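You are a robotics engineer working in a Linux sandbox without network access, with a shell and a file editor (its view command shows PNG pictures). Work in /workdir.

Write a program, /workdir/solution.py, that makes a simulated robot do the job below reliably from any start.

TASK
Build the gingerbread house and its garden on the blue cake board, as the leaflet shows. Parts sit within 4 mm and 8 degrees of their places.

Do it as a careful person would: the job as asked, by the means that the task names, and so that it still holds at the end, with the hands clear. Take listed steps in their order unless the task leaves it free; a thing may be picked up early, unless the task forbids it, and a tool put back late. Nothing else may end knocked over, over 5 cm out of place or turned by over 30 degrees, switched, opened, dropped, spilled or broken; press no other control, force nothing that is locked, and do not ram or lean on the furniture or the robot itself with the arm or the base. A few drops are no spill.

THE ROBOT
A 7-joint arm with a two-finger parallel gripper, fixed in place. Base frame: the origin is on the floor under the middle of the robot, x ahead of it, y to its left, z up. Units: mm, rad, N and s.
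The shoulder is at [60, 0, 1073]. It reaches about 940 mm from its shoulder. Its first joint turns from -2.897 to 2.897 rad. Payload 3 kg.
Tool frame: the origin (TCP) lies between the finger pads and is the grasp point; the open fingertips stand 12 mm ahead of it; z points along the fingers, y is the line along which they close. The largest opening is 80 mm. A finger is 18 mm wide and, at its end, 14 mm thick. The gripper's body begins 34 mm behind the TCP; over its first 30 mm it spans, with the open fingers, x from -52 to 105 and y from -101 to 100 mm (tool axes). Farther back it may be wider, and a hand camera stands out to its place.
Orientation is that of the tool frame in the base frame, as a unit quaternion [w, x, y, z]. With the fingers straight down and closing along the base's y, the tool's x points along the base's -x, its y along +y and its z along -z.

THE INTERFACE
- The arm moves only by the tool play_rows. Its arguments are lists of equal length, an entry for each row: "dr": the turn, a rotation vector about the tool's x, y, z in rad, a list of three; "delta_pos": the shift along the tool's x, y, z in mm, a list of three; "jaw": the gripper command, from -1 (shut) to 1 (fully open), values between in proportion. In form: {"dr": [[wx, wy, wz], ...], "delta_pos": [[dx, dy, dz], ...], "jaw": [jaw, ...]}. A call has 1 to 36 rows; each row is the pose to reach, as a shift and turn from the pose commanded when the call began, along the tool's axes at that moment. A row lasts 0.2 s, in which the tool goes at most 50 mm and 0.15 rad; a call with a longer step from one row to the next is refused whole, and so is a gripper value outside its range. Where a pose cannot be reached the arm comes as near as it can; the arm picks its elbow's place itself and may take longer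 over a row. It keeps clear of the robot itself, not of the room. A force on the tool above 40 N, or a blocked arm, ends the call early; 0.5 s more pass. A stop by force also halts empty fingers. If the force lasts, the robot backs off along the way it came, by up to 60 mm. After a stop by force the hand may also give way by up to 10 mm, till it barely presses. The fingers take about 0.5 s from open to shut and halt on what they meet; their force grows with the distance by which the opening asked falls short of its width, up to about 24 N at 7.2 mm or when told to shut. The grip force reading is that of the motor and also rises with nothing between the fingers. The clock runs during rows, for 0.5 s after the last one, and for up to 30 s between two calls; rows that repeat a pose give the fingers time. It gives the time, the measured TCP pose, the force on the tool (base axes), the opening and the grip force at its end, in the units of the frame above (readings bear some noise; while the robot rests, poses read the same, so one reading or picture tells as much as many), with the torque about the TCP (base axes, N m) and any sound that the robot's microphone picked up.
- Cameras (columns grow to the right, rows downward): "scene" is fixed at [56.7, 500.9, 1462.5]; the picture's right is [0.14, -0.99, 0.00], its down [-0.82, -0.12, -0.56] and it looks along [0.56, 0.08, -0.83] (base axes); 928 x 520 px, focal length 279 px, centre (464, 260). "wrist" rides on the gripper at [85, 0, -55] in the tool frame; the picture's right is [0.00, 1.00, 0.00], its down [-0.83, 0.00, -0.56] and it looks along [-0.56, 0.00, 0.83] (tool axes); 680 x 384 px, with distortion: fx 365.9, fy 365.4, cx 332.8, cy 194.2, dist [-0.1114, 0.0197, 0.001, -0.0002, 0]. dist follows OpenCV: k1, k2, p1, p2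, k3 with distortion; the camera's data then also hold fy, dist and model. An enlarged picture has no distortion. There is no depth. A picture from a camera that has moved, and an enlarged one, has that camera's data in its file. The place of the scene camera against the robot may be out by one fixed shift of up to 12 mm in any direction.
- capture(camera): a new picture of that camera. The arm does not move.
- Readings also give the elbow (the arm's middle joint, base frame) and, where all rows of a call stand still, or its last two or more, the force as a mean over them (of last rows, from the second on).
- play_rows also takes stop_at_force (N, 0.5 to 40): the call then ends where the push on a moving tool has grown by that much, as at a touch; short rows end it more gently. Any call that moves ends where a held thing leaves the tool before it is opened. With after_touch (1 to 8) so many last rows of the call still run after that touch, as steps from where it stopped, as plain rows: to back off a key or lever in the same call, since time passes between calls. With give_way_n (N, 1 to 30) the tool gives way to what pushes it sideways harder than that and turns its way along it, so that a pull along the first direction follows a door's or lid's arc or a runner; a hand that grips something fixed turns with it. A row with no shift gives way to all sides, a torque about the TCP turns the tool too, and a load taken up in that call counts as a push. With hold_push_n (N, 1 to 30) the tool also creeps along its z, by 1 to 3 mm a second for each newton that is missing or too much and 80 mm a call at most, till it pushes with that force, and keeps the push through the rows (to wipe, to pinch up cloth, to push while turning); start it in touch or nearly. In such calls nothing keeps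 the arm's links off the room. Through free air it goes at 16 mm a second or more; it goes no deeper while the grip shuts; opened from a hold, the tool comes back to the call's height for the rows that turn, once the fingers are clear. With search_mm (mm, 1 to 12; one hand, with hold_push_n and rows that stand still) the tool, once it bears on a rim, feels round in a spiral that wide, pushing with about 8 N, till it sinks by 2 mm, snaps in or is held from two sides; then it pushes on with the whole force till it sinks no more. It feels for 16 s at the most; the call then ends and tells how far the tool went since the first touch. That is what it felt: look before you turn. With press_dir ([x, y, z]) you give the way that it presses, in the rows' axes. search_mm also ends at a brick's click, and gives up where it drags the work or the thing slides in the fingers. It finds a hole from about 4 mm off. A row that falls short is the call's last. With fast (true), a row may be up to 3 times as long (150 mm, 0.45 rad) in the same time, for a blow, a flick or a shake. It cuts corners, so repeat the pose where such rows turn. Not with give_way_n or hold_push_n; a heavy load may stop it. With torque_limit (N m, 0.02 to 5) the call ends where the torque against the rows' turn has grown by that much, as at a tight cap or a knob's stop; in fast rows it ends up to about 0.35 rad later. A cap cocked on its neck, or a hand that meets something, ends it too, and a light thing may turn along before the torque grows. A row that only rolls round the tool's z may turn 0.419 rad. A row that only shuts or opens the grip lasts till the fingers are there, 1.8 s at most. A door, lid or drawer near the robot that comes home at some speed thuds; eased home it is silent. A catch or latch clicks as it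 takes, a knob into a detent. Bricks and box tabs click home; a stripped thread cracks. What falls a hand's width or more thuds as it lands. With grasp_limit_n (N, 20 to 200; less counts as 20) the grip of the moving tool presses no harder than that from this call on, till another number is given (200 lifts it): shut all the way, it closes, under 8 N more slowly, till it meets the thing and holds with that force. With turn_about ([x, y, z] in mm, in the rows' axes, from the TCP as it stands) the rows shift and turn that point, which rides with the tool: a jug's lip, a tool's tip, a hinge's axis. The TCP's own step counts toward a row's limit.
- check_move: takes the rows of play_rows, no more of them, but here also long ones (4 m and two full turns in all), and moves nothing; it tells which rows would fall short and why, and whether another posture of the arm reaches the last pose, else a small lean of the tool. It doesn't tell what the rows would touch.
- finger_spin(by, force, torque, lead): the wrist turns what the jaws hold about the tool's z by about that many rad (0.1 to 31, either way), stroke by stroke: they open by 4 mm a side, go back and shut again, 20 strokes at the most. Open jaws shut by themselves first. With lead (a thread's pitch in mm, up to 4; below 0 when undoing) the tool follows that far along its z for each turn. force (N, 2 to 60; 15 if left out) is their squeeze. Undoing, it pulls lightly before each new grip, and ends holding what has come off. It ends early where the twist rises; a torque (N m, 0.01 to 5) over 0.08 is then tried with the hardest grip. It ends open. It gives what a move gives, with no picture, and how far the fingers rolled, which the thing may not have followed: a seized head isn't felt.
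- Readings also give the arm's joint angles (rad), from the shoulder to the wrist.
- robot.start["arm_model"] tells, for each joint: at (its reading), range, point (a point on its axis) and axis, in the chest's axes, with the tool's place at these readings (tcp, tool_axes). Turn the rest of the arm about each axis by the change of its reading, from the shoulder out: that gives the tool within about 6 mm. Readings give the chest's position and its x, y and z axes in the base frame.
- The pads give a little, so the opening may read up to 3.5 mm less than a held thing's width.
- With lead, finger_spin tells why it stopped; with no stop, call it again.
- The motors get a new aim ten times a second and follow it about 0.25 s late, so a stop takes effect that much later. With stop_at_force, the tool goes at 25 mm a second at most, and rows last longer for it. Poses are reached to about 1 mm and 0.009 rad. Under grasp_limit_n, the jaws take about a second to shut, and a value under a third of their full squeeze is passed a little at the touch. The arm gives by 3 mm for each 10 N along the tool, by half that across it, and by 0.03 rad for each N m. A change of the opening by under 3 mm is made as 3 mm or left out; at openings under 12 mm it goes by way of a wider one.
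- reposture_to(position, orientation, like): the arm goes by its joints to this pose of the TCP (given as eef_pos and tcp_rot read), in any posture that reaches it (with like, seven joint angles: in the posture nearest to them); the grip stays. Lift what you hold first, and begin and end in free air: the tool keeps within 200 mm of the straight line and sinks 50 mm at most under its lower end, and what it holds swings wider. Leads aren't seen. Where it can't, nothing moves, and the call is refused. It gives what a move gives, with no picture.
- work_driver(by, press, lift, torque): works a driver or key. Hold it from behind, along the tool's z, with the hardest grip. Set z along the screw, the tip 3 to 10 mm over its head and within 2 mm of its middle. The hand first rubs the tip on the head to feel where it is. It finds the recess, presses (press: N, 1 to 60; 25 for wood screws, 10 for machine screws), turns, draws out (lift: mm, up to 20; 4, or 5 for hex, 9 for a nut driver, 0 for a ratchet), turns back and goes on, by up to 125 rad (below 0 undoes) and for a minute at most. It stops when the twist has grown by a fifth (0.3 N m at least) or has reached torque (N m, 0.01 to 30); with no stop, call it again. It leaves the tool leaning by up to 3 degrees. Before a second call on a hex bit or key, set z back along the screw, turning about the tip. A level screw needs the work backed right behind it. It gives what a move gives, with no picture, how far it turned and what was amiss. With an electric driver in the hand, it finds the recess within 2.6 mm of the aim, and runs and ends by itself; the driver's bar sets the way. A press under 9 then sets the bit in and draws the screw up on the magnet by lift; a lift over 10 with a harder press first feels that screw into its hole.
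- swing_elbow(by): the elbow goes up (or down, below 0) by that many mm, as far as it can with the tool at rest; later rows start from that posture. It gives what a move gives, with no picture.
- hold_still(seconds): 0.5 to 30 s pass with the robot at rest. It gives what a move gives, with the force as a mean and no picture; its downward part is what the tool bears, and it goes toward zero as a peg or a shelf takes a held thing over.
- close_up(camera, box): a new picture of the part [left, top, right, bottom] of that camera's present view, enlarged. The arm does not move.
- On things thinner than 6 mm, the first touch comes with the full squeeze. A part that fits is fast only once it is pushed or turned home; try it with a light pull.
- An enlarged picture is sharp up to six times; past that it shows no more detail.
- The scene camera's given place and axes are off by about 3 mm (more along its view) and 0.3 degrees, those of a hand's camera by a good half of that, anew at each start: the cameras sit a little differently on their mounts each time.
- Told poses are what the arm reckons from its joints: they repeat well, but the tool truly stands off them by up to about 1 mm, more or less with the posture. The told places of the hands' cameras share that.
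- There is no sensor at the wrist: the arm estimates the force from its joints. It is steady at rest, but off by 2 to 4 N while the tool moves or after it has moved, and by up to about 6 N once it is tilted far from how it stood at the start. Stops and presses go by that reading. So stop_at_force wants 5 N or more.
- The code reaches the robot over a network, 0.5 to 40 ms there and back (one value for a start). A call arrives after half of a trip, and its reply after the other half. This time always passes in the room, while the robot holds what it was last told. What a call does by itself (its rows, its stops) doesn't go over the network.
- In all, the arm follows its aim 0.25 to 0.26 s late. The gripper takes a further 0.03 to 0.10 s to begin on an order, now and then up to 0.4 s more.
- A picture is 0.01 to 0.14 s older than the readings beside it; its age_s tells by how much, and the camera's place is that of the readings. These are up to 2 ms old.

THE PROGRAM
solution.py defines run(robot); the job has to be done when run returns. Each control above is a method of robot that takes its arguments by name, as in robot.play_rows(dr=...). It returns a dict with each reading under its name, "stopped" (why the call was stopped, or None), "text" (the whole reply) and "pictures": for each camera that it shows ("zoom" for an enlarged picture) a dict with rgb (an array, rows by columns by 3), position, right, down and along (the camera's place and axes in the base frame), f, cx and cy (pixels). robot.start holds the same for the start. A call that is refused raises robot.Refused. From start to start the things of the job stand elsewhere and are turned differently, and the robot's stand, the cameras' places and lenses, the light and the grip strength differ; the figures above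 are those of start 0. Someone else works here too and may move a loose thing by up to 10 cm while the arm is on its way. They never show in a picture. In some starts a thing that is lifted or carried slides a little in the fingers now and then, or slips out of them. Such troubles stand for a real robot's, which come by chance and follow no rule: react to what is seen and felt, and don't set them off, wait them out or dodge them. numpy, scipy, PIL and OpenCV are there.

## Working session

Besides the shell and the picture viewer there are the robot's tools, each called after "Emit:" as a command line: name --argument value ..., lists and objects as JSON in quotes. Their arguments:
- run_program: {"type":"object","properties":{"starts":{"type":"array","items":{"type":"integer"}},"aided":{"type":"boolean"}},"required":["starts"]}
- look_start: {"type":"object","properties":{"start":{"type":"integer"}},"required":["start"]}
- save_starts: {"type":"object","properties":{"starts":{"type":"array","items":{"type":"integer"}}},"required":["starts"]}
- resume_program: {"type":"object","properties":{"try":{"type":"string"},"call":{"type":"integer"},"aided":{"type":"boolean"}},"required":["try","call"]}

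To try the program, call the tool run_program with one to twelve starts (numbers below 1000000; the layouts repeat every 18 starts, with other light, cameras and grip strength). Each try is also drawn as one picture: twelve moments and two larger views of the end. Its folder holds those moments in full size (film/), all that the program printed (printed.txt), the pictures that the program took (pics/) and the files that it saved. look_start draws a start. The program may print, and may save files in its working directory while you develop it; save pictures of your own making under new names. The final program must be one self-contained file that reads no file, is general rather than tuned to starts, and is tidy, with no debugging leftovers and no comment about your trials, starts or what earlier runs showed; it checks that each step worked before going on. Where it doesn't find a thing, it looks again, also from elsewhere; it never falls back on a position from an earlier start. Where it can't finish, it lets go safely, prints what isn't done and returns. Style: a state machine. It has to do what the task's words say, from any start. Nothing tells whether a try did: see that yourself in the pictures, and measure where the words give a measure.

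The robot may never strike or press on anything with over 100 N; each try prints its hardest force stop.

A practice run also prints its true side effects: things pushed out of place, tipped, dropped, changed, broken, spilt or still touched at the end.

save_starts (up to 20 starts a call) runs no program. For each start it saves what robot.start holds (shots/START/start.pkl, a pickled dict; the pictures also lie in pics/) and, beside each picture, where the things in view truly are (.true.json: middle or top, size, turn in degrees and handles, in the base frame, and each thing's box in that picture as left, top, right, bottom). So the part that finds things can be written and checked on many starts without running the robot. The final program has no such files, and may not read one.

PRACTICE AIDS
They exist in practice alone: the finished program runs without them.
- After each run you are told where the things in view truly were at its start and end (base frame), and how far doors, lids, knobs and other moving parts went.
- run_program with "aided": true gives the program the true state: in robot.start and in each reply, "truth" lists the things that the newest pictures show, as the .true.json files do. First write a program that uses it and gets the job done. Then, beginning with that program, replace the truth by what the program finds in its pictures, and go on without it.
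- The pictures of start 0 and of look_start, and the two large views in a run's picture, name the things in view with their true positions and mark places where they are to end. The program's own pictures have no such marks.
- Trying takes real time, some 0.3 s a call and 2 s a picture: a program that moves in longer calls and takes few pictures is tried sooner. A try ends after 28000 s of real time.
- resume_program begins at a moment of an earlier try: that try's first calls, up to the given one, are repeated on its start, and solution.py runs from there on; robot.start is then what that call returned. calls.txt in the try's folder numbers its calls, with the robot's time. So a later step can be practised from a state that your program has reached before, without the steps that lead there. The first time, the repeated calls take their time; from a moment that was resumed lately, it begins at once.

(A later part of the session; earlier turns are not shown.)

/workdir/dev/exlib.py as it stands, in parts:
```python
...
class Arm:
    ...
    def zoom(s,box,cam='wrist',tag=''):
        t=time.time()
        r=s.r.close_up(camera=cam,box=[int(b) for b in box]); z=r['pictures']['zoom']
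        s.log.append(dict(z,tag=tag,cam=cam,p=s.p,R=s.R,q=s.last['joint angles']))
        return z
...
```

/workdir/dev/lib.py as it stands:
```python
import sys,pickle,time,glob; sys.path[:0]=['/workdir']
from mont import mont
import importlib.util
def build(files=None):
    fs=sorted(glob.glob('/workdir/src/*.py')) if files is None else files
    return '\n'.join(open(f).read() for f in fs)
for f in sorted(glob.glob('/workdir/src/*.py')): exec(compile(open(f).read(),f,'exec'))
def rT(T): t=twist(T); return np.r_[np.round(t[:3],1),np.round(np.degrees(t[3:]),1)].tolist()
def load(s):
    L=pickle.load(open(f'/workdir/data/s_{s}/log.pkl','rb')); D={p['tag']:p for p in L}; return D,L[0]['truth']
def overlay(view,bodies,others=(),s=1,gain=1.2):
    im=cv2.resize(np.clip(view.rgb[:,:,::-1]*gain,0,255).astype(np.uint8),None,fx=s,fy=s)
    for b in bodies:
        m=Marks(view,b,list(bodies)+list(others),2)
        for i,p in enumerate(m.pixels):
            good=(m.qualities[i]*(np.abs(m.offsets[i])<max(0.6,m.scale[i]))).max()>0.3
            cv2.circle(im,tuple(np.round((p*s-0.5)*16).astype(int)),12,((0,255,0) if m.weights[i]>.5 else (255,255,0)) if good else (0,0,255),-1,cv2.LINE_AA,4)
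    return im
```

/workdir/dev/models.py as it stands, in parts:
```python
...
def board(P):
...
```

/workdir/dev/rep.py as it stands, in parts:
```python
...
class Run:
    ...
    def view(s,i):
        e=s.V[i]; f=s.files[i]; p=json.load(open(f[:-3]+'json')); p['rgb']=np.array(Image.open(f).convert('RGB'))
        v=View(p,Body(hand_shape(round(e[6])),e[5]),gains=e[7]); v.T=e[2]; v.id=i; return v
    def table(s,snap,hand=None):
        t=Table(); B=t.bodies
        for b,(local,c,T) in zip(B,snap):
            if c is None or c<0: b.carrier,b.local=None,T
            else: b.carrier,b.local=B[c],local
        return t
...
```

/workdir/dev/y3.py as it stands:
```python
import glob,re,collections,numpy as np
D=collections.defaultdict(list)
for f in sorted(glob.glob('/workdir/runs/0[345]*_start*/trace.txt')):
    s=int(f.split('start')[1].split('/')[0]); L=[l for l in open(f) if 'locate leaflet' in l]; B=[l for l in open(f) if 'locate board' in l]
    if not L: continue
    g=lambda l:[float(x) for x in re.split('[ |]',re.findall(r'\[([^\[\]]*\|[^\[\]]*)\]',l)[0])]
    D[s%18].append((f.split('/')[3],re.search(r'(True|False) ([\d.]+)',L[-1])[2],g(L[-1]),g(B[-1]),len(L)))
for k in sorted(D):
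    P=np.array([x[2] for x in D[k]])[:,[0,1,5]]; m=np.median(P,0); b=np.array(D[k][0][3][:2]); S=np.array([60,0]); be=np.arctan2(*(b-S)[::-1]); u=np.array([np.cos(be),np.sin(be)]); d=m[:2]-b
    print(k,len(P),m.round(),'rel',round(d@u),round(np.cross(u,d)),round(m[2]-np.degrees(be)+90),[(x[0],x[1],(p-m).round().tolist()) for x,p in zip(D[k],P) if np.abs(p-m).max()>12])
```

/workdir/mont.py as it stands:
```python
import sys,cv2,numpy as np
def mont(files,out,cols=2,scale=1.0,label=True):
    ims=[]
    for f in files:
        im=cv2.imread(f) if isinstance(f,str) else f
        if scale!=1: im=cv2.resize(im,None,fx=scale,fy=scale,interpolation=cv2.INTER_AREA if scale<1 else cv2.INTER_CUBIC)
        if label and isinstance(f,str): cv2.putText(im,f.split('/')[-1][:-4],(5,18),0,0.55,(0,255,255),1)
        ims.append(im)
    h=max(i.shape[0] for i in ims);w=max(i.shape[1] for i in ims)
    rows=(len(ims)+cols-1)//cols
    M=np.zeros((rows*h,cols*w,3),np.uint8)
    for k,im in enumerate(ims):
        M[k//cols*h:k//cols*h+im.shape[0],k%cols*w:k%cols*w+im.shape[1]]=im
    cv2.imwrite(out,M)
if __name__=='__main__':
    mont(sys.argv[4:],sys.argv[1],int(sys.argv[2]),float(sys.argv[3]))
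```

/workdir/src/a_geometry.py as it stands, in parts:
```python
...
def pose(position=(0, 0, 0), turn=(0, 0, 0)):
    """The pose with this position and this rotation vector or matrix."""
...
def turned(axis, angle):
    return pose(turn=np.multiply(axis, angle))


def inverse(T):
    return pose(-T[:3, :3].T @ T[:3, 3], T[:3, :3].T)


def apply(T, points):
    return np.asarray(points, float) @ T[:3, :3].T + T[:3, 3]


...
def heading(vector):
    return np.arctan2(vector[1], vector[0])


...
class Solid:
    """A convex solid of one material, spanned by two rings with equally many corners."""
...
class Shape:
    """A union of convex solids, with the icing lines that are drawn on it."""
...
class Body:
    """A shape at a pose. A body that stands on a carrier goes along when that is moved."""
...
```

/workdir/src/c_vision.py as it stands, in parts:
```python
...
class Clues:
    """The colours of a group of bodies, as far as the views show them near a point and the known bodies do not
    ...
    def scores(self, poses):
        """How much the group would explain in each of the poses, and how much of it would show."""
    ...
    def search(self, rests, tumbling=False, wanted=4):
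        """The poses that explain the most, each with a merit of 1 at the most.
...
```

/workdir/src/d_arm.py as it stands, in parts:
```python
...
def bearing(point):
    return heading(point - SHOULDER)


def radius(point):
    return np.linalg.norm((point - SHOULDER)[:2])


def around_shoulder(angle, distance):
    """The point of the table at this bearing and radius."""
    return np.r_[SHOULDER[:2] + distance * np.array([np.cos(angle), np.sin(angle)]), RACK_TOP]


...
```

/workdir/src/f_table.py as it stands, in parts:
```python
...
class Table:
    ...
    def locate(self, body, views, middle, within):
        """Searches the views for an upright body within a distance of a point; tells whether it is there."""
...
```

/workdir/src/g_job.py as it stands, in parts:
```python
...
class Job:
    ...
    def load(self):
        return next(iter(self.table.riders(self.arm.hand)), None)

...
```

```bash
cd /workdir; sed -n 200,400p src/e_plan.py; cat dev/rep.py; cat dev/fin.py
```

```text
    tries: int = 0

    @property
    def T(self):
        if self.mate:
            return self.base.T @ pose((*self.mate.part.local[:2, 3], 0), self.pose[:3, :3])
        return self.base.T @ self.pose

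    def has(self, part):
        """Whether the part sits here: well within what is allowed, or just within if it cannot be bettered."""
        distance, angle = (3.8, rad(7.5)) if part.searches or self.tries > 4 else (3.2, rad(5.5))
        kind, local = part.kind, inverse(self.T) @ part.T
        spin = 0 if kind.symmetry > 2 else wrapped(heading(local[:3, 0]) * kind.symmetry) / kind.symmetry
        off = part.centre - apply(self.T, kind.shape.centre)
        return (part.name == self.name and np.linalg.norm(off) < distance and not (kind.squat and off[2] > 0.9)
                and np.hypot(np.arccos(min(local[2, 2], 1)), spin) < angle)


def leaflet_steps(board):
    def seat(name, place, *gates, yaw=0.0, z=0.0, **more):
        return Seat(name, board, pose((*place, z), Z * yaw), list(gates), **more)

    across, sides = np.pi / 2, (-1, 1)
    pitch = np.arctan2(RIDGE[1] - EAVE[1], EAVE[0])
    on_slope = pose((EAVE[0], 0, EAVE[1]), Y * pitch) @ pose((-42.7, 0, 0))
    dark_trees = [seat('dark tree', place, Gate(10.5, 4.5), yaw=across) for place in TREES]
    return [
        [seat('gable', (0, HOUSE_Y + side * 42.1), Gate(12.5, 3.5)) for side in sides],
        [seat('wall', (side * 51.75, HOUSE_Y), Gate(82, 52, rad(30)), Gate(12.5, 4.5), yaw=across) for side in sides],
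        [seat('door', (0, DOOR_Y), Gate(9.5, 4.5))],
        [Seat('roof', board, pose(Y * HOUSE_Y, Z * yaw) @ on_slope, [Gate(10, 2.5)], rim=False, way=(-0.15, 0, 1))
         for yaw in (0, np.pi)],
        [seat('chimney', (0, HOUSE_Y), Gate(10, 2.5), z=99.3, rim=False)],
        dark_trees,
        [seat('pale tree', place, Gate(70, 65), Gate(35, 30), Gate(10.5, 4.5), rim=False, mate=mate)
         for place, mate in zip(TREES, dark_trees)],
        [seat(colour + ' gumdrop', place, Gate(7, 2.5), rim=False)
         for colour, place in zip(('orange', 'purple', 'yellow'), GUMDROPS)],
        [seat('fence', place, Gate(9.5, 3.5)) for place in FENCES],
        [seat('candy stick', place, Gate(15.5, 6)) for place in STICKS],
    ]


@dataclass
class Plan:
    part: Part
    grip: Grip
    seat: Seat = None
    turn: float = 0.0   # of the part on its seat, one of those in which it looks the same
    pick_opening: float = 0.0
    place_opening: float = 0.0

    @property
    def depth(self):
        """How far the fingertips reach down past the part's top."""
        return ((apply(self.part.T, self.part.shape.corners) - self.pick()[:3, 3]) @ self.part.rise).max() + 15

    @property
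    def way(self):
        return self.seat.T[:3, :3] @ self.seat.way

    @property
    def seated(self):
        return self.seat.T @ turned(Z, self.turn)

    def pick(self, height=0.0):
        return shifted(self.part.T @ self.grip.tipped @ self.grip.pose, self.part.rise * height)

    def over(self, height=0.0):
        """The part's pose at a height over the place where it is let go."""
        return shifted(self.seated, self.way * (self.part.kind.drop + height))

    def place(self, height=0.0):
        return self.over(height) @ self.grip.pose

    def hidden(self, height, bodies):
        """How much of the part the others hide from the camera at a height over its seat."""
        others = [body for body in bodies if body is not self.part]
        return hidden_share(Body(self.part.shape, self.over(height)), self.place(height), others)


def room_for_hand(T, way, width, obstacles):
    """The cost of bringing the open hand to a pose along a way, and the opening that suits best."""
    best = np.inf, 0
    for play, cost in ((7, 0), (4.5, 0.4), (3, 1.2)):
        opening = min(width + 2 * play, 80)
        shape, least = hand_shape(round(opening)), 8
        for height in (0, HOVER, 12, 30, 50):
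            if least > 1:
                least = clearance(Body(shape, shifted(T, way * height)), obstacles, least)
        if least > 1:
            best = min(best, (cost + ((8 - least) / 3.5) ** 2, opening))
        if least == 8:
            break
    return best


def hidden_share(body, T, obstacles):
    """How much of a body the obstacles hide from the camera when the tool is at T."""
    origin = (T @ CAMERA)[:3, 3]
    sight = apply(body.T, body.shape.wires[::4]) - origin
    return np.mean(cast(obstacles, origin, unit(sight))[0] < np.linalg.norm(sight, axis=1))


def viewpoints(part, start, bodies, views):
    """Poses of the tool from which the camera sees a part's face unlike in the views, the best first."""
    others, face = [body for body in bodies if body is not part], part.T[:3, :3] @ part.kind.face

    def cost(T):
        sight = (T @ CAMERA)[:3, 2]
        edge_on = max(0.8 - abs(sight @ face), 0)
        alike = max([0] + [sight @ view.T[:3, 2] - 0.7 for view in views])
        return strain(T) + 5 * hidden_share(part, T, others) + 10 * edge_on + 40 * alike + 0.4 * gap(start, T)[1]

    poses = [looking_at(part.centre, yaw, CAMERA_PITCH, distance) for yaw in ALL_ROUND for distance in (230, 300)]
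    return sorted((T for T in poses if strain(T) < np.inf), key=cost)[:10]


def best_first(items, *stages):
    """What comes of the items through all stages, the cheapest first; a stage yields extra costs and new items."""
    order = itertools.count()
    queue = [(0.0, next(order), 0, item) for item in items]
    while queue:
        cost, _, done, item = heapq.heappop(queue)
        if done == len(stages):
            yield item
            continue
        for extra, successor in stages[done](item):
            if extra < np.inf:
                heapq.heappush(queue, (cost + extra, next(order), done + 1, successor))


def plans(parts, seats, bodies, held=None, useful=lambda seat: True):
    """The ways to bring one of the parts to a useful seat, the best first; held is the grip, if it has one."""
    rooms = {}

    def awkwardness(T):
        return strain(T) - 2 * np.log(-T[2, 2])

    def room(part, T, way, width):
        key = part, width, (np.round(T, 2) + 0).tobytes()
        if key not in rooms:
            rooms[key] = room_for_hand(T, way, width, [body for body in bodies if body is not part])
        return rooms[key]

    def with_grips(part):
        for plan in (Plan(part, grip) for grip in part.grips):
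            tried = sum(bool(np.less(gap(T, plan.pick()), (8, 0.25)).all()) for T in part.picks)
            yield plan.grip.cost + 1.5 * tried + awkwardness(plan.pick()), plan

    def with_room_to_pick(plan):
        cost, opening = room(plan.part, plan.pick(), plan.part.rise, plan.grip.span)
        yield cost, replace(plan, pick_opening=opening)

    def with_seats(plan):
        part = plan.part
        for seat, turn in itertools.product(seats, np.linspace(0, 2 * np.pi, part.kind.symmetry, endpoint=False)):
            plan = replace(plan, seat=seat, turn=turn)
            if seat.name == part.name and (T := plan.place())[2, 2] < (FROM_ASIDE if part.fallen else FROM_ABOVE):
                yield seat.cost + 3 * seat.tries + awkwardness(T), plan

    def with_room_to_place(plan):
        if useful(plan.seat):
            cost, opening = room(plan.part, plan.place(), plan.way, plan.grip.width)
            if cost < np.inf:
                yield cost + 6 * plan.hidden(plan.seat.gates[-1].top + 3, bodies), replace(plan, place_opening=opening)

    if held:
        return best_first([Plan(part, held, pick_opening=held.width) for part in parts], with_seats, with_room_to_place)
    return best_first(parts, with_grips, with_room_to_pick, with_seats, with_room_to_place)


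def route(hand, load, goal, obstacles):
    """Waypoints to the goal: up, across and down, no higher than it takes; None if there is no room."""
    start, obstacles = hand.T, [body for body in obstacles if body is not load]
    riders = [(hand.shape, np.eye(4))] + ([(load.shape, load.local)] if load else [])

    def room(T, limit):
        return min(clearance(Body(shape, T @ local), obstacles, limit) for shape, local in riders)

    if room(goal, 1) < 1:
        return None
    lowest = min(start[2, 3], goal[2, 3])
    ends = min(room(start, 10), room(goal, 10)) - 1.5
    for pull, rise in sorted(itertools.product((0, 70, 140), range(0, 301, 30)), key=sum):
        first, last = raised(start, lowest + rise, pull), raised(goal, lowest + rise, pull)
        legs = (first, last, 20 if rise else max(ends + 1, 0)), (start, first, ends), (last, goal, ends)
        if all(room(T, least + 1) > least and posture(T)[0] < FULL_STRETCH
               for A, B, least in legs for T in sweep(A, B, 18, 0.15)):
            return [first, last, goal]
    return None

from lib import *
import json,os
from PIL import Image
class Run:
    def __init__(s,run):
        s.dir=glob.glob(f'/workdir/runs/{run}*')[0] if not os.path.isdir(run) else run
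        s.L=pickle.load(open(s.dir+'/log.pkl','rb')); s.V={e[1]:e for e in s.L if e[0]=='view'}; s.C={e[1]:e for e in s.L if e[0]=='call'}
        s.F=[e for e in s.L if e[0]=='fit']; s.S=[e for e in s.L if e[0]=='state']
        s.files=dict(zip(sorted(s.V),sorted(glob.glob(s.dir+'/pics/*_zoom.png'),key=lambda f:int(os.path.basename(f).split('_')[0]))[-len(s.V):]))
    def view(s,i):
        e=s.V[i]; f=s.files[i]; p=json.load(open(f[:-3]+'json')); p['rgb']=np.array(Image.open(f).convert('RGB'))
        v=View(p,Body(hand_shape(round(e[6])),e[5]),gains=e[7]); v.T=e[2]; v.id=i; return v
    def table(s,snap,hand=None):
        t=Table(); B=t.bodies
        for b,(local,c,T) in zip(B,snap):
            if c is None or c<0: b.carrier,b.local=None,T
            else: b.carrier,b.local=B[c],local
        return t
    def after(s,i):
        f=[e for e in s.F if max(e[3])==i or i in e[3][-2:]]
        return s.table(f[-1][9] if f else s.V[i][9])
if __name__=='__main__':
    # rep.py RUN cols scale ids... (prefix r = raw)
    r=Run(sys.argv[1]); ims=[]
    for a in sys.argv[4:]:
        i=int(a.lstrip('r')); v=r.view(i); t=r.after(i)
        im=np.clip(v.rgb[:,:,::-1]*1.2,0,255).astype(np.uint8) if a[0]=='r' else overlay(v,[b for b in t.bodies[1:] if b.found],[TABLE])
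        cv2.putText(im,str(i),(5,18),0,0.55,(0,255,255),1); ims.append(im)
    mont(ims,'/workdir/m.png',int(sys.argv[2]),float(sys.argv[3]))
"""offline views of a run that has no log"""
from rep import *
class Fin:
    def __init__(s,run):
        s.dir=glob.glob(f'/workdir/runs/{run}*')[0]
        calls=[int(l.split()[0]) for l in open(s.dir+'/calls.txt') if 'close_up' in l]
        s.files=dict(zip(calls,sorted(glob.glob(s.dir+'/pics/*zoom.png'),key=lambda f:int(os.path.basename(f).split('_')[0]))))
        s.corr,s.gains=np.eye(4),np.ones(3); s.calls=calls
    def view(s,i,width=40):
        f=s.files[i]; p=json.load(open(f[:-3]+'json')); p['rgb']=np.array(Image.open(f).convert('RGB'))
        v=View(p,None,s.corr,s.gains); v.id=i
        w=next(c for c in s.calls[::-1] if c<=i and json.load(open(s.files[c][:-3]+'json'))['f']<400)
        q=json.load(open(s.files[w][:-3]+'json')); R=Rotation.from_matrix(np.c_[q['right'],q['down'],q['along']]).as_matrix()
        v.hand=Body(hand_shape(width),pose(q['position'],R)@inverse(CAMERA)); return v
    def start(s):
        f=f'/workdir/data/fin_{os.path.basename(s.dir)}.pkl'; t=Table()
        if not os.path.exists(f):
            c=s.calls[1:]; V=[s.view(c[0],80)]; assert t.locate(t.board,V,V[0].on_level(V[0].middle[None],750)[0],600)
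            s.gains=white_balance(t.board,V); V=[s.view(i,80) for i in c[:7]]; m=t.board.centre
            t.locate(t.leaflet,V[:2],m,450); fit(t.board,V[:1]+V[2:5],t.bodies,FLAT,10); s.corr=calibrate(t.board,V[:1]+V[2:5],t.bodies)
            V=[s.view(i,80) for i in c[:7]]; V=V[:1]+V[5:]
            for b in (t.rack,*t.riders(None),t.tray): t.locate(b,V,m,600)
            t.map_cloth(V); B=t.bodies
            pickle.dump((s.corr,s.gains,t.cloth,[(b.local,B.index(b.carrier) if b.carrier else None,b.T) for b in B]),open(f,'wb'))
        s.corr,s.gains,cloth,snap=pickle.load(open(f,'rb')); t=Run.table(None,snap); t.cloth=cloth; return t
def built(t,n):
    S=[x for st in leaflet_steps(t.board) for x in st]; used=[]
    for x in S[:n]:
        p=next(p for p in t.parts if p.name==x.name and p not in used); p.put(x.T,t.board); x.part=p; used.append(p)
    return S
def st(p): return '%s c%s tilt %.0f dir %s'%(p.name,np.round(p.centre,1),np.degrees(np.arccos(min(p.T[2,2],1))),np.round(p.T[:2,2],2))
```

```bash
cd /workdir; for r in 053 054 055 056 057 058; do echo "== $r"; cat runs/${r}_*/printed.txt | cut -c1-400 | head -30; done; sed -i 's/round(np.cross(u,d))/round(u[0]*d[1]-u[1]*d[0])/' dev/y3.py; python3 dev/y3.py 2>&1 | cut -c1-400 | tail -22
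```

```text
== 053
start [75.4, 633.0, 804.6] [-0.1, -0.347, 0.932, -0.037] f [1.0, -1.4, -0.4] w 47.9 g 0.0 None 
{'name': 'dark tree biscuit', 'centre': [74.0, 634.0, 785.0], 'size': [52.0, 6.0, 70.0], 'yaw': -49.0, 'tilt': 0, 'foot_top_z': [750.0, 820.0]}
{'name': 'dark tree biscuit', 'centre': [456.0, 282.0, 789.0], 'size': [52.0, 6.0, 70.0], 'yaw': -134.0, 'tilt': 0, 'foot_top_z': [754.0, 824.0]}
jaws 36.5 [75.4, 633.0, 804.6] [-0.1, -0.347, 0.932, -0.037] f [0.9, -1.5, -0.4] w 36.0 g 0.0 None 
{'name': 'dark tree biscuit', 'centre': [74.0, 634.0, 785.0], 'size': [52.0, 6.0, 70.0], 'yaw': -49.0, 'tilt': 0, 'foot_top_z': [750.0, 820.0]}
{'name': 'dark tree biscuit', 'centre': [456.0, 282.0, 789.0], 'size': [52.0, 6.0, 70.0], 'yaw': -134.0, 'tilt': 0, 'foot_top_z': [754.0, 824.0]}
jaws 31.0 [75.4, 632.9, 804.6] [-0.1, -0.347, 0.932, -0.037] f [1.1, -1.9, -0.7] w 30.9 g 0.2 None crash
{'name': 'dark tree biscuit', 'centre': [-10607.0, -1061.0, -59965.0], 'size': [52.0, 6.0, 70.0], 'yaw': -49.0, 'tilt': 0, 'foot_top_z': [-60000.0, -59930.0]}
{'name': 'dark tree biscuit', 'centre': [456.0, 282.0, 789.0], 'size': [52.0, 6.0, 70.0], 'yaw': -134.0, 'tilt': 0, 'foot_top_z': [754.0, 824.0]}
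== 054
start [593.0, 271.3, 778.2] [-0.002, -0.413, 0.911, -0.001] f [-1.0, -0.6, 1.4] w 39.4 g 0.0 None 
jaws 30.3 [593.0, 271.2, 778.2] [0.0, -0.413, 0.911, 0.003] f [-0.6, -1.1, 1.1] w 30.3 g 0.0 None 
jaws 26.3 [593.0, 271.1, 778.2] [0.0, -0.413, 0.911, 0.003] f [-0.8, -1.1, 1.1] w 26.2 g 0.0 None 
jaws 35.0 [593.0, 271.1, 778.2] [0.0, -0.413, 0.911, 0.003] f [-1.0, -0.9, 1.2] w 35.4 g 0.1 None 
jaws 29.2 [593.0, 271.1, 778.2] [0.0, -0.413, 0.911, 0.003] f [-0.8, -1.2, 1.2] w 29.2 g 0.0 None 
jaws 24.5 [593.0, 271.1, 778.1] [0.0, -0.413, 0.911, 0.003] f [-1.1, 0.2, 0.8] w 24.1 g 0.0 None crash
== 055
1.2 1.8 27.2>25.8/11 26.9>25.8/8 26.9>26.2/8 27.2>24.1/0 27.2>24.1/0 27.2>24.1/0 27.2>24.1/0 27.2>24.1/0
0.2 2.8 26.2>23.1/0 26.2>23.1/0 26.2>23.1/0 26.2>23.1/0 26.2>23.1/0
2.2 1.8 28.2>24.1/0 28.2>24.1/0 28.2>24.1/0 28.2>24.1/0 28.2>24.1/0
3.2 1.8 29.2>24.1/0 29.2>24.1/0 29.2>24.1/0 29.2>24.1/0 29.2>24.1/0 29.2>24.1/0 29.2>24.1/0 29.2>24.1/0
3.2 2.8 29.2>23.1/0 29.2>23.1/0 29.2>23.1/0 29.2>23.1/0
0.2 3.8 26.2>22.1/0 26.2>22.1/0 26.2>22.1/0 26.2>22.1/0
3.2 3.8 29.2>22.1/0 29.2>22.1/0 29.2>22.1/0 29.2>22.1/0
== 056
0.5 2.5 34.0>33.3/10 34.3>33.3/11 34.3>33.3/10 34.3>33.3/11 34.3>33.3/11 34.3>33.3/11 34.3>33.3/11 34.3>33.3/11
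1.5 1.5 35.4>33.7/5 34.7>33.3/8 35.4>33.3/9 35.4>33.7/6 34.7>33.3/8
1.5 2.5 35.4>33.3/8 35.4>33.3/8 35.4>33.3/8 35.4>33.3/8 35.4>33.3/8
2.5 2.5 36.4>33.3/8 36.4>33.3/8 36.4>33.3/8 36.4>33.3/8 36.4>33.3/8 36.4>33.3/8 36.4>33.3/8 36.4>33.3/8
0.5 3.5 34.3>33.2/15 34.2>33.2/16 34.2>33.2/15 34.2>33.2/15
2.5 3.5 36.0>33.2/15 36.0>33.2/15 36.0>33.2/16 36.0>33.2/16
2.5 4.5 36.0>33.0/19 35.9>33.0/20 35.9>33.0/20 35.9>33.0/19
== 057
2.2 0.8 28.2>25.8/3 27.9>25.8/4 27.9>25.8/4 27.9>25.8/4 27.9>25.8/4 27.9>25.8/4 27.9>25.8/4 27.9>25.8/3 27.9>25.8/4 27.9>25.8/4 27.9>25.8/4 27.9>25.8/4 27.9>25.8/4 27.9>25.8/4 27.9>25.8/4 27.9>25.8/4 27.9>25.8/4 27.9>25.8/4 27.9>25.8/3 27.9>25.8/4 27.9>25.8/4 27.9>25.8/4
0.2 2.8 25.8>25.8/15 25.8>25.8/16 25.8>25.8/15
1.2 1.8 26.9>25.8/7 26.9>25.8/8 26.9>25.8/8 26.9>25.8/8 26.9>25.8/8 26.9>25.8/8
== 058
(3, -1.0) 29.2/15 28.9/4 28.9/4 29.2/8 28.9/4 28.9/4 29.6/5 28.9/4 29.2/16 28.9/4 28.9/8 28.6/5 28.9/4 28.9/4 28.9/4 28.9/3 28.9/4 28.9/4 28.9/4 28.9/4 28.6/5 28.9/4 28.9/4 28.6/5
(3.2, 0.2, -2.8) 25.8/15 25.8/15 25.8/16 25.8/16 25.8/15 25.8/16 26.2/16 25.8/15 26.5/15 25.8/15 25.8/16 26.5/15 25.8/15 25.8/16 25.8/16 25.8/16 26.2/16 26.5/16 26.5/16 25.8/15 26.5/15 26.2/16 26.2/16 26.5/15
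(3, -1.7) 28.9/8 28.9/8 28.9/11 29.2/6 28.9/8 29.2/7 28.9/8 28.9/8 28.6/12 29.2/7 29.2/6 28.9/8 28.9/7 28.9/7 28.9/8 28.9/8 29.2/6 28.9/8 28.9/8 29.2/7 28.9/8 28.9/8 28.9/7 28.9/8 28.9/8 28.9/8 28.9/9 28.9/8 28.6/11 29.2/7
0 5 [470. 555. -41.] rel 165 -13 -6 []
1 5 [683. 547. -43.] rel 163 23 8 []
2 5 [599. 510. -46.] rel 179 68 6 []
3 8 [589. 497. -43.] rel 182 46 8 []
4 10 [543. 541. -45.] rel 222 2 -3 []
5 8 [641. 475. -44.] rel 191 28 9 []
6 8 [626. 626. -47.] rel 216 -11 -5 []
7 5 [630. 472. -44.] rel 189 23 8 []
8 6 [577. 538. -44.] rel 192 44 4 []
9 6 [713. 391. -46.] rel 206 -25 11 []
10 13 [738. 580. -43.] rel 219 -8 6 []
11 8 [691. 561. -44.] rel 218 24 6 []
12 8 [616. 554. -48.] rel 181 -107 -10 []
13 6 [594. 490. -47.] rel 171 110 9 []
14 9 [621. 558. -45.] rel 184 -59 -4 [('042_start212', '0.46', [-26.0, 27.0, 0.0]), ('048_start212', '0.47', [-24.0, 25.0, -0.0]), ('049_start212', '0.46', [-23.0, 24.0, -0.0]), ('050_start212', '0.45', [-29.0, 29.0, -0.0])]
15 8 [553. 662. -44.] rel 183 0 -7 [('042_start213', '0.42', [-20.0, 18.0, 0.0]), ('043_start213', '0.43', [-20.0, 18.0, 0.0]), ('052_start303', '0.50', [-382.0, -333.0, -1.0])]
16 7 [592. 574. -46.] rel 146 9 -3 []
17 6 [631. 547. -44.] rel 164 8 2 []
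```

```bash
cd /workdir; grep -n "leaflet" runs/052_start303/trace.txt | head; ./py rep.py 052_start303 3 0.7 r5 r8 r11 5 8 11
```

```text
8:  locate leaflet [5, 8] False 0.36 [0.0 0.0 -5000.0|0.0 0.0 0.0] 
10:  locate leaflet [5, 11] True 0.50 [171.1 328.4 740.0|0.0 -0.0 -45.3] 
```

View /workdir/m.png

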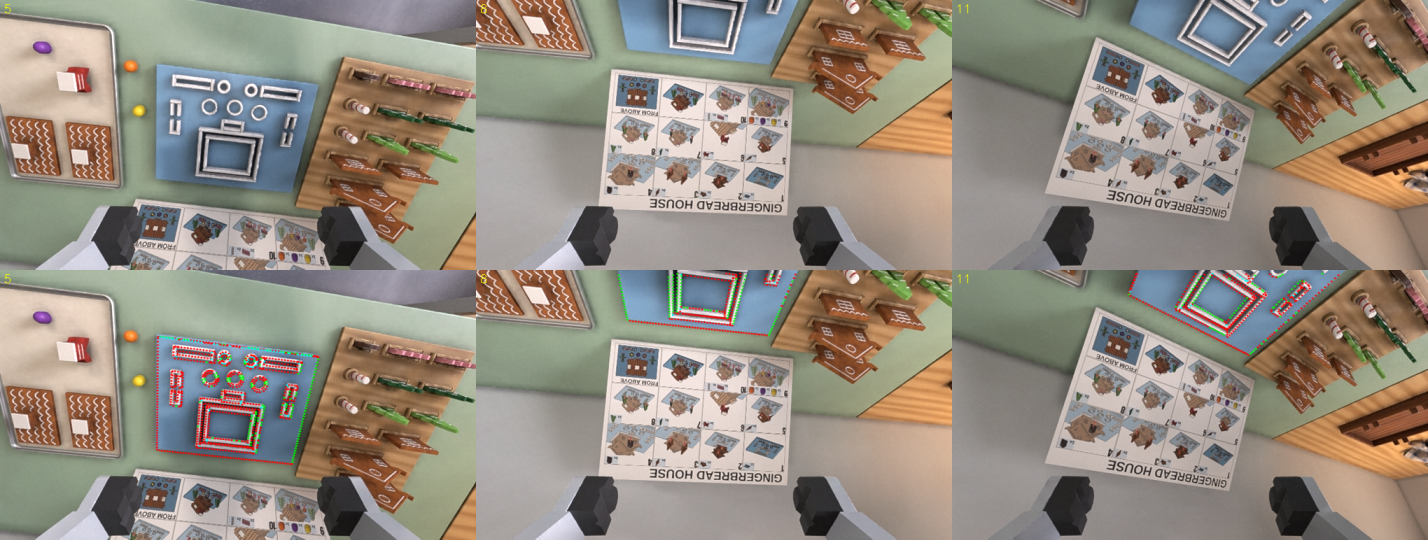

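```bash
cd /workdir; cat dev/lib.py | head -40; cat > dev/lf1.py <<'E'
from rep import *
import re
r=Run('052_start303'); V=[r.view(5),r.view(8)]
t=r.table(r.V[8][9]); m=t.board.centre; print(m)
body=t.leaflet; known=[o for o in t.bodies if o is not body]
yaws=bearing(m)-np.pi/2+np.linspace(-np.pi,np.pi,100)/4.5
rests=[pose(Z*TABLE_TOP,Z*y) for y in yaws]
cl=Clues([body],V,known,m,450)
true=pose((553,662,740),Z*rad(-44))
print('true score',cl.scores(true[None]))
body.T=true; print(fit(body,V,known,FLAT,20),body.T[:3,3],np.degrees(heading(body.T[:3,0])), cl.scores(body.T[None]))
ims=[overlay(v,[body],[TABLE]) for v in V]
for g in cl.gains:
    for k in range(2): ims.append(cv2.resize(cv2.cvtColor(np.clip(g[k]*127+128,0,255).astype(np.uint8),cv2.COLOR_GRAY2BGR),(680,384)))
mont(ims,'/workdir/m.png',2,0.8)
for k in range(2):
  for merit,T in cl.search(rests,wanted=6):
    body.T=T; s=cl.scores(T[None])[0]; su=fit(body,V,known,FLAT,20); print(round(merit,2),s.round(3),T[:2,3].round(),'->',round(su,2),body.T[:2,3].round(),round(np.degrees(heading(body.T[:3,0]))))
  print()
E
./py lf1.py
```

```text
import sys,pickle,time,glob; sys.path[:0]=['/workdir']
from mont import mont
import importlib.util
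def build(files=None):
    fs=sorted(glob.glob('/workdir/src/*.py')) if files is None else files
    return '\n'.join(open(f).read() for f in fs)
for f in sorted(glob.glob('/workdir/src/*.py')): exec(compile(open(f).read(),f,'exec'))
def rT(T): t=twist(T); return np.r_[np.round(t[:3],1),np.round(np.degrees(t[3:]),1)].tolist()
def load(s):
    L=pickle.load(open(f'/workdir/data/s_{s}/log.pkl','rb')); D={p['tag']:p for p in L}; return D,L[0]['truth']
def overlay(view,bodies,others=(),s=1,gain=1.2):
    im=cv2.resize(np.clip(view.rgb[:,:,::-1]*gain,0,255).astype(np.uint8),None,fx=s,fy=s)
    for b in bodies:
        m=Marks(view,b,list(bodies)+list(others),2)
        for i,p in enumerate(m.pixels):
            good=(m.qualities[i]*(np.abs(m.offsets[i])<max(0.6,m.scale[i]))).max()>0.3
            cv2.circle(im,tuple(np.round((p*s-0.5)*16).astype(int)),12,((0,255,0) if m.weights[i]>.5 else (255,255,0)) if good else (0,0,255),-1,cv2.LINE_AA,4)
    return im
[442.74263551 515.361566   754.65      ]
true score (array([0.07606004]), array([0.5135355]))
0.5785921159256019 [556.98376391 660.72815371 740.        ] -44.41502919914693 (array([0.06720635]), array([0.51198649]))
1.0 [0.077] [554. 664.] -> 0.58 [557. 661.] -44
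0.73 [0.036] [709. 678.] -> 0.09 [720. 668.] -3
0.54 [0.007] [575. 873.] -> 0.13 [578. 869.] -159
0.54 [0.006] [ 48. 526.] -> 0.1 [ 53. 523.] -59
0.51 [0.002] [273. 241.] -> 0.23 [268. 236.] -43
0.5 [0.001] [681. 421.] -> 0.11 [686. 416.] 64

1.0 [0.077] [554. 663.] -> 0.58 [557. 661.] -44
0.71 [0.032] [668. 715.] -> 0.09 [670. 716.] 14
0.54 [0.006] [ 52. 519.] -> 0.1 [ 55. 517.] -59
0.52 [0.004] [132. 382.] -> 0.1 [134. 384.] -58
0.51 [0.002] [479. 910.] -> 0.1 [475. 913.] -130
0.36 [-0.022] [397. 245.] -> 0.21 [407. 245.] 55
```

View /workdir/m.png

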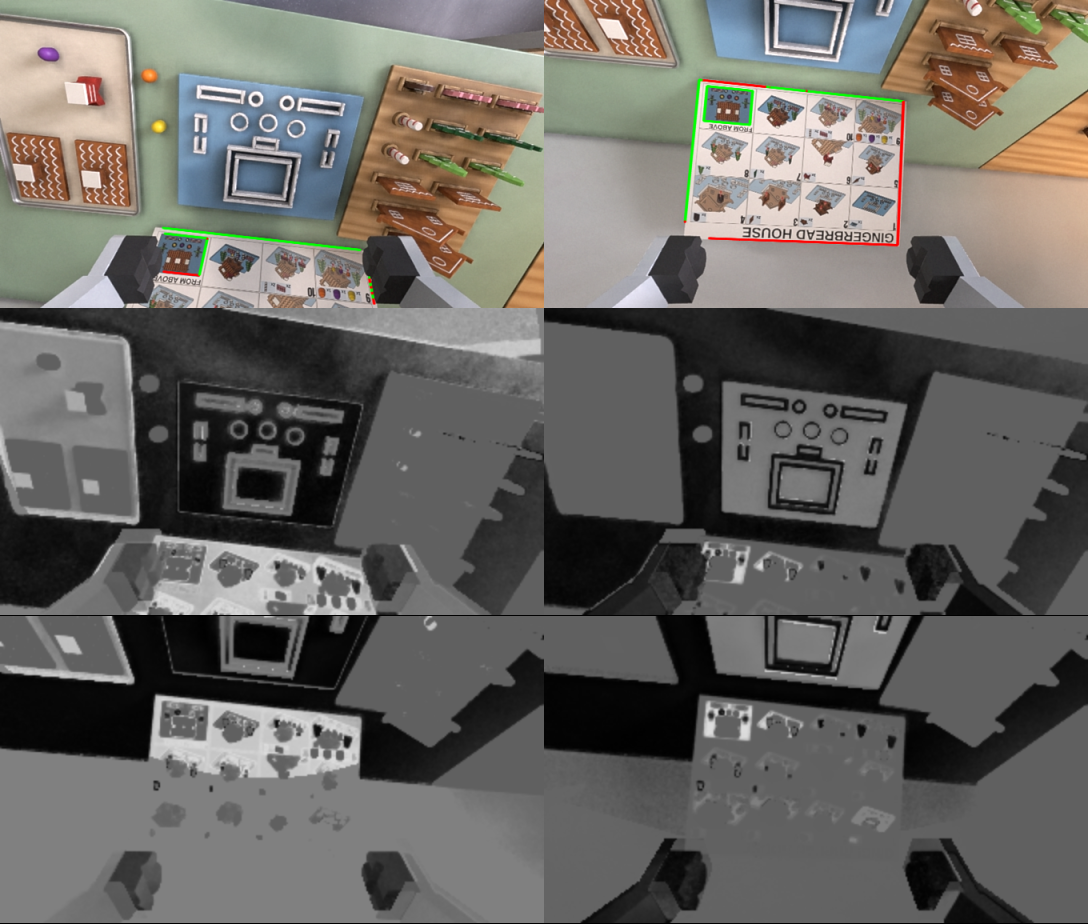

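```bash
cd /workdir; python3 - <<'E'
import json,glob
for s in range(18):
    for f in glob.glob(f'shots/{s}/pics/*scene*.true.json')+glob.glob(f'shots/{s}/*scene*.true.json'):
        d=json.load(open(f)); L=d if isinstance(d,list) else d.get('things',d)
        for x in L:
            if 'leaf' in x['name']: print(s,{k:v for k,v in x.items() if k!='box'})
E
ls shots | head -30; ls shots/0 shots/0/pics; ls runs | wc -l; ls runs/*/log.pkl | wc -l
```

```text
0
1
10
11
12
13
14
15
16
17
2
3
4
5
6
7
8
9
shots/0:
pics
start.pkl

shots/0/pics:
000_scene.json
000_scene.png
000_scene.true.json
000_wrist.json
000_wrist.png
000_wrist.true.json
253
217
```

```bash
cd /workdir; nproc; cat > dev/lf2.py <<'E'
from rep import *
import re,multiprocessing as mp
def shape(k,deg):
    lean = turned(X, -rad(deg))
    def sheet(x0, x1, z0, z1, y, material):
        faces = [apply(lean, [(x0*k, at, z0*k), (x1*k, at, z0*k), (x1*k, at, z1*k), (x0*k, at, z1*k)]) for at in (y, 3)]
        return Solid(*faces, material)
    return Shape([sheet(-211, 211, 0, 303, 0, WHITE), sheet(107, 195, 11, 80, -0.1, BLUE)])
def one(d):
    r=Run(d); L=[l for l in open(d+'/trace.txt') if 'locate leaflet' in l]
    ids=[int(x) for x in re.search(r'\[(\d+), (\d+)\]',L[0]).groups()]
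    V=[r.view(i) for i in ids]; t=r.table(r.V[ids[1]][9]); m=t.board.centre
    body=t.leaflet; known=[o for o in t.bodies if o is not body]
    yaws=bearing(m)-np.pi/2+np.linspace(-np.pi,np.pi,100)/4.5
    rests=[pose(Z*TABLE_TOP,Z*y) for y in yaws]
    res=Clues([body],V,known,m,450).search(rests); T0=res[0][1]
    out=[]
    for k in (0.88,0.91,0.94,0.97,1,1.03,1.06,1.09,1.12):
        for deg in (23,26,29,32,35):
            b=Body(shape(k,deg),T0); s=fit(b,V,known,(15,8,0,0,0,0.08),20); out.append((round(s,2),k,deg,b.T[:2,3].round().tolist()))
    nom=[o for o in out if o[1:3]==(1,29)][0]
    out.sort(reverse=True)
    return os.path.basename(d),int(d.split('start')[1])%18,[round(x[0],2) for x in res],nom,out[:2]
D={}
for d in sorted(glob.glob('/workdir/runs/0[45]*_start*')):
    if os.path.exists(d+'/log.pkl') and os.path.exists(d+'/trace.txt') and 'locate leaflet' in open(d+'/trace.txt').read() and glob.glob(d+'/pics/*zoom.png'): D[int(d.split('start')[1])%18]=d
with mp.Pool(4) as p:
    for x in p.imap(one,[D[k] for k in sorted(D)]): print(*x,flush=True)
E
time OMP_NUM_THREADS=1 timeout 560 ./py lf2.py
```

```text
2
044_start234 0 [np.float64(1.0), np.float64(0.75), np.float64(0.61), np.float64(0.52)] (np.float64(0.66), 1, 29, [472.0, 556.0]) [(np.float64(0.66), 1, 29, [472.0, 556.0]), (np.float64(0.57), 1, 32, [472.0, 556.0])]
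047_start235 1 [np.float64(1.0), np.float64(0.59), np.float64(0.58), np.float64(0.5)] (np.float64(0.55), 1, 29, [682.0, 546.0]) [(np.float64(0.55), 1, 29, [682.0, 546.0]), (np.float64(0.5), 1.03, 32, [679.0, 549.0])]
047_start236 2 [np.float64(1.0), np.float64(0.59), np.float64(0.58), np.float64(0.51)] (np.float64(0.74), 1, 29, [600.0, 508.0]) [(np.float64(0.74), 1, 29, [600.0, 508.0]), (np.float64(0.65), 1, 32, [600.0, 507.0])]
047_start237 3 [np.float64(1.0), np.float64(0.61), np.float64(0.51), np.float64(0.5)] (np.float64(0.73), 1, 29, [588.0, 497.0]) [(np.float64(0.73), 1, 29, [588.0, 497.0]), (np.float64(0.67), 1, 32, [588.0, 497.0])]
052_start310 4 [np.float64(1.0), np.float64(0.6), np.float64(0.57), np.float64(0.5)] (np.float64(0.66), 1, 29, [547.0, 541.0]) [(np.float64(0.66), 1, 29, [547.0, 541.0]), (np.float64(0.63), 1, 32, [547.0, 541.0])]
048_start239 5 [np.float64(1.0), np.float64(0.87), np.float64(0.62), np.float64(0.59)] (np.float64(0.73), 1, 29, [638.0, 478.0]) [(np.float64(0.73), 1, 29, [638.0, 478.0]), (np.float64(0.61), 1, 32, [639.0, 478.0])]
050_start258 6 [np.float64(1.0), np.float64(0.66), np.float64(0.6), np.float64(0.52)] (np.float64(0.64), 1, 29, [626.0, 628.0]) [(np.float64(0.64), 1, 29, [626.0, 628.0]), (np.float64(0.63), 1, 32, [626.0, 627.0])]
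047_start241 7 [np.float64(1.0), np.float64(0.83), np.float64(0.6), np.float64(0.54)] (np.float64(0.72), 1, 29, [627.0, 472.0]) [(np.float64(0.72), 1, 29, [627.0, 472.0]), (np.float64(0.64), 1, 32, [627.0, 472.0])]
047_start242 8 [np.float64(1.0), np.float64(0.58), np.float64(0.56), np.float64(0.5)] (np.float64(0.75), 1, 29, [576.0, 535.0]) [(np.float64(0.75), 1, 29, [576.0, 535.0]), (np.float64(0.67), 1, 32, [576.0, 535.0])]
047_start243 9 [np.float64(1.0), np.float64(0.55), np.float64(0.51), np.float64(0.51)] (np.float64(0.67), 1, 29, [715.0, 390.0]) [(np.float64(0.67), 1, 29, [715.0, 390.0]), (np.float64(0.52), 1, 26, [716.0, 391.0])]
050_start262 10 [np.float64(1.0), np.float64(0.7), np.float64(0.57), np.float64(0.54)] (np.float64(0.69), 1, 29, [739.0, 577.0]) [(np.float64(0.69), 1, 29, [739.0, 577.0]), (np.float64(0.64), 1, 32, [740.0, 577.0])]
050_start245 11 [np.float64(1.0), np.float64(0.53), np.float64(0.5), np.float64(0.5)] (np.float64(0.65), 1, 29, [693.0, 561.0]) [(np.float64(0.65), 1, 29, [693.0, 561.0]), (np.float64(0.63), 1.03, 32, [689.0, 563.0])]
044_start228 12 [np.float64(1.0), np.float64(0.77), np.float64(0.52), np.float64(0.51)] (np.float64(0.69), 1, 29, [616.0, 554.0]) [(np.float64(0.69), 1, 29, [616.0, 554.0]), (np.float64(0.59), 1, 26, [616.0, 554.0])]
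052_start301 13 [np.float64(1.0), np.float64(0.79), np.float64(0.63), np.float64(0.53)] (np.float64(0.65), 1, 29, [591.0, 489.0]) [(np.float64(0.65), 1, 29, [591.0, 489.0]), (np.float64(0.57), 1, 35, [591.0, 489.0])]
050_start212 14 [np.float64(1.0), np.float64(0.66), np.float64(0.51), np.float64(0.5)] (np.float64(0.69), 1, 29, [620.0, 559.0]) [(np.float64(0.69), 1, 29, [620.0, 559.0]), (np.float64(0.59), 1, 32, [620.0, 559.0])]
052_start303 15 [np.float64(1.0), np.float64(0.62), np.float64(0.53), np.float64(0.51)] (np.float64(0.58), 1, 29, [557.0, 661.0]) [(np.float64(0.64), 1.03, 32, [554.0, 663.0]), (np.float64(0.58), 1, 32, [557.0, 660.0])]
047_start250 16 [np.float64(1.0), np.float64(0.5), np.float64(0.5)] (np.float64(0.23), 1, 29, [568.0, 598.0]) [(np.float64(0.33), 1.12, 32, [575.0, 590.0]), (np.float64(0.31), 1.09, 29, [579.0, 586.0])]
044_start233 17 [np.float64(1.0), np.float64(0.63), np.float64(0.63), np.float64(0.62)] (np.float64(0.11), 1, 29, [709.0, 598.0]) [(np.float64(0.12), 0.91, 35, [711.0, 592.0]), (np.float64(0.11), 1.09, 35, [717.0, 619.0])]
real	3m49.491s
user	7m32.159s
sys	0m1.257s
```

```bash
cd /workdir; cat > dev/lf3.py <<'E'
from rep import *
import re,multiprocessing as mp
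TRUE={0:(470,555),1:(683,547),2:(599,510),3:(589,497),4:(543,541),5:(641,475),6:(626,626),7:(630,472),8:(577,538),9:(713,391),10:(738,580),11:(691,561),12:(616,554),13:(594,490),14:(621,558),15:(553,662),16:(592,574),17:(631,547)}
def one(d):
    r=Run(d); L=[l for l in open(d+'/trace.txt') if 'locate leaflet' in l]
    ids=[int(x) for x in re.search(r'\[(\d+), (\d+)\]',L[0]).groups()]
    V=[r.view(i) for i in ids]; t=r.table(r.V[ids[1]][9]); m=t.board.centre; k=int(d.split('start')[1])%18
    behind=around_shoulder(bearing(m),radius(m)+220); out=[]
    for mid,w in ((m,450),(behind,330),(behind,330),(behind,420)):
        t.leaflet.T=NOWHERE; ok=t.locate(t.leaflet,V,mid,w)
        out.append('%4.0f'%np.linalg.norm(t.leaflet.T[:2,3]-TRUE[k]) if ok else '   -')
    return os.path.basename(d),k,*out
D=[d for d in sorted(glob.glob('/workdir/runs/0[45]*_start*')) if os.path.exists(d+'/log.pkl') and os.path.exists(d+'/trace.txt') and 'locate leaflet' in open(d+'/trace.txt').read() and glob.glob(d+'/pics/*zoom.png')]
S={}
for d in D: S[int(d.split('start')[1])]=d
with mp.Pool(2) as p:
    for x in p.imap(one,[S[k] for k in sorted(S,key=lambda s:s%18)]): print(*x,flush=True)
E
time OMP_NUM_THREADS=1 timeout 560 ./py lf3.py
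```

```text
043_start216 0    2    2    2    2
044_start234 0    2    2    2    2
042_start217 1    -    1    1    1
047_start235 1    2    1    1    0
043_start218 2    3    3    3    3
047_start236 2    3    3    3    -
043_start201 3   37    3    3    3
043_start219 3    1    -    1    1
047_start237 3    1    1    1    -
042_start202 4    1    1    1    1
044_start220 4    0    0    0    1
047_start238 4   28    5    5    5
052_start310 4    4    -    4    4
043_start221 5    3    2    3    3
048_start239 5    4    -    4    4
043_start222 6    1    1    1    1
047_start240 6    4    4    4    4
050_start258 6    2    1    1    2
043_start223 7    1    1    1    1
047_start241 7    3    3    3    3
043_start224 8    2    -    2    2
047_start242 8    3    3    3    3
043_start225 9    1    1    1    -
047_start243 9    -    2    2    2
044_start208 10    4    4    4    4
044_start226 10    2    2    2    -
047_start244 10    2    2    -   29
050_start262 10    3    3    3    3
044_start227 11    -    2    3    2
050_start245 11    2    2    -    7
044_start138 12    3    7    2    3
044_start228 12    1    -    1    1
044_start229 13    1    1    1    1
052_start301 13    -    3    -    -
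050_start212 14    2    2    -    2
044_start230 14    3   22    3    -
043_start213 15    4    4    4    4
044_start231 15    2    -    2    2
048_start267 15    2    -    2    2
052_start303 15    4    4    -    4
042_start214 16    5    5    -    5
044_start232 16    1    1    1    1
047_start250 16    1    1    1    1
043_start215 17    1    1    1    1
044_start233 17    5    -    5    5
real	3m3.564s
user	5m50.741s
sys	0m7.640s
```

```bash
cd /workdir; cat > dev/lf4.py <<'E'
from rep import *
import re,multiprocessing as mp
TRUE={0:(470,555),1:(683,547),2:(599,510),3:(589,497),4:(543,541),5:(641,475),6:(626,626),7:(630,472),8:(577,538),9:(713,391),10:(738,580),11:(691,561),12:(616,554),13:(594,490),14:(621,558),15:(553,662),16:(592,574),17:(631,547)}
ft=Clues._first_tries; N=[500]
def first(self,rests,count):
    for _ in range(N[0]//500): yield from ft(self,rests,count)
Clues._first_tries=first
def one(d):
    r=Run(d); L=[l for l in open(d+'/trace.txt') if 'locate leaflet' in l]
    ids=[int(x) for x in re.search(r'\[(\d+), (\d+)\]',L[0]).groups()]
    V=[r.view(i) for i in ids]; t=r.table(r.V[ids[1]][9]); m=t.board.centre; k=int(d.split('start')[1])%18
    behind=around_shoulder(bearing(m),radius(m)+220); out=[]
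    for mid,w,N[0] in ((behind,330,2000),(behind,330,2000),(behind,330,5000),(behind,330,5000)):
        t.leaflet.T=NOWHERE; t0=time.time(); ok=t.locate(t.leaflet,V,mid,w)
        out.append('%4.0f'%np.linalg.norm(t.leaflet.T[:2,3]-TRUE[k]) if ok else '   -')
    return os.path.basename(d),k,*out,'%.1fs'%(time.time()-t0)
D=[d for d in sorted(glob.glob('/workdir/runs/0[45]*_start*')) if os.path.exists(d+'/log.pkl') and os.path.exists(d+'/trace.txt') and 'locate leaflet' in open(d+'/trace.txt').read() and glob.glob(d+'/pics/*zoom.png')]
S={}
for d in D: S[int(d.split('start')[1])]=d
with mp.Pool(2) as p:
    for x in p.imap(one,[S[k] for k in sorted(S,key=lambda s:s%18)]): print(*x,flush=True)
E
time OMP_NUM_THREADS=1 timeout 570 ./py lf4.py | awk '{bad=0; for(i=3;i<=6;i++) if($i=="-"||$i>10) bad=1; n++; if(bad||n<3) print} END{print n}'
```

```text
043_start216 0    2    2    2    2 2.7s
044_start234 0    2    2    -    2 3.5s
047_start235 1    -    -    0    0 2.7s
043_start218 2    3    3    -    3 3.6s
047_start236 2    3    3    -    3 3.2s
043_start201 3    3    3    3    - 3.7s
043_start219 3    1    -    -    1 2.9s
042_start202 4    1    1   34    1 2.3s
044_start220 4    0    0   16    0 3.1s
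052_start310 4    -    4    4    4 3.1s
043_start221 5    -    -    3    - 3.1s
048_start239 5    4    -    4    4 3.3s
047_start240 6    4    -   22    4 3.2s
047_start241 7    3    -    3    3 2.7s
043_start225 9   16    1    1    1 3.8s
047_start243 9    2    -    -    2 3.2s
044_start208 10    -    4    -    4 3.5s
047_start244 10    -    2    2    2 3.8s
050_start262 10    -    3    3    3 3.1s
044_start227 11    2    2    3    - 3.3s
050_start245 11    2    2    2    - 3.2s
044_start138 12    2    -    -    3 3.5s
044_start228 12    1    1    1    - 2.4s
044_start229 13    1    1    5    - 3.7s
050_start212 14    2    -    2    2 3.1s
044_start230 14    1    3   37    3 3.2s
043_start213 15    -    4    -    4 4.4s
048_start267 15    -    2    -    2 2.9s
044_start232 16    -    2    1    - 3.7s
043_start215 17    -    1    1    1 3.7s
044_start233 17    -    5    5    5 5.1s
45
real	4m32.732s
user	8m43.119s
sys	0m9.299s
```

```bash
cd /workdir; cat > dev/lf5.py <<'E'
from rep import *
import re
TRUE={0:(470,555,-41),1:(683,547,-43),5:(641,475,-44),10:(738,580,-43)}
for d in ('047_start235','043_start221','044_start208'):
    r=Run(d); d=r.dir; L=[l for l in open(d+'/trace.txt') if 'locate leaflet' in l]
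    ids=[int(x) for x in re.search(r'\[(\d+), (\d+)\]',L[0]).groups()]
    V=[r.view(i) for i in ids]; t=r.table(r.V[ids[1]][9]); m=t.board.centre; k=int(d.split('start')[1])%18
    behind=around_shoulder(bearing(m),radius(m)+220)
    body=t.leaflet; known=[o for o in t.bodies if o is not body]
    yaws=bearing(m)-np.pi/2+np.linspace(-np.pi,np.pi,100)/4.5
    rests=[pose(Z*TABLE_TOP,Z*y) for y in yaws]; true=pose((*TRUE[k][:2],740),Z*rad(TRUE[k][2]))
    for i in range(5):
        cl=Clues([body],V,known,behind,330); merit,T=cl.search(rests)[0]; body.T=T; su=fit(body,V,known,FLAT,20)
        f=lambda T:np.array(rT(inverse(true)@T))[[0,1,5]]
        print(d[-12:],'true %.3f best %.3f'%(cl.scores(true[None])[0][0],cl.scores(T[None])[0][0]),f(T),'->',f(body.T),round(su,2))
E
./py lf5.py
```

```text
047_start235 true 0.075 best 0.086 [-2.  -0.7  0.6] -> [ 0.1 -1.5  0.5] 0.55
047_start235 true 0.101 best 0.110 [-5.  -2.3 -3.3] -> [ 0.1 -1.6  0.5] 0.55
047_start235 true 0.096 best 0.111 [ -0.9 -16.1   2.7] -> [-0.  -0.3  0.1] 0.54
047_start235 true 0.082 best 0.100 [-2.3 -2.1 -0.5] -> [ 0.1 -1.5  0.5] 0.55
047_start235 true 0.094 best 0.106 [-0.1 32.1 -9.8] -> [-0.   0.2  0. ] 0.53
043_start221 true 0.060 best 0.066 [3.5 7.9 0.7] -> [-0.3  2.6 -0. ] 0.54
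043_start221 true 0.054 best 0.065 [ 1.3  2.3 -1.2] -> [-0.3  2.6 -0. ] 0.54
043_start221 true 0.044 best 0.064 [  1.3  47.1 -14.4] -> [  0.4  43.5 -12.4] 0.16
043_start221 true 0.065 best 0.079 [ 0.9 23.4 -8.9] -> [-0.3  2.9 -0.1] 0.53
043_start221 true 0.053 best 0.070 [  2.5  64.7 -23.7] -> [  3.1  61.1 -18.5] 0.15
044_start208 true 0.103 best 0.134 [-0.8 -6.5  0.3] -> [-1.4 -3.8  0.6] 0.64
044_start208 true 0.091 best 0.114 [ 12.8 -32.9  12.7] -> [-1.3 -4.   0.7] 0.63
044_start208 true 0.096 best 0.106 [-3.9  5.1 -3.2] -> [-1.4 -3.7  0.5] 0.64
044_start208 true 0.060 best 0.097 [-13.4  37.3 -16.1] -> [-6.6 15.  -6. ] 0.2
044_start208 true 0.121 best 0.130 [-7.5 -1.5 -2.3] -> [-1.4 -3.8  0.6] 0.64
```

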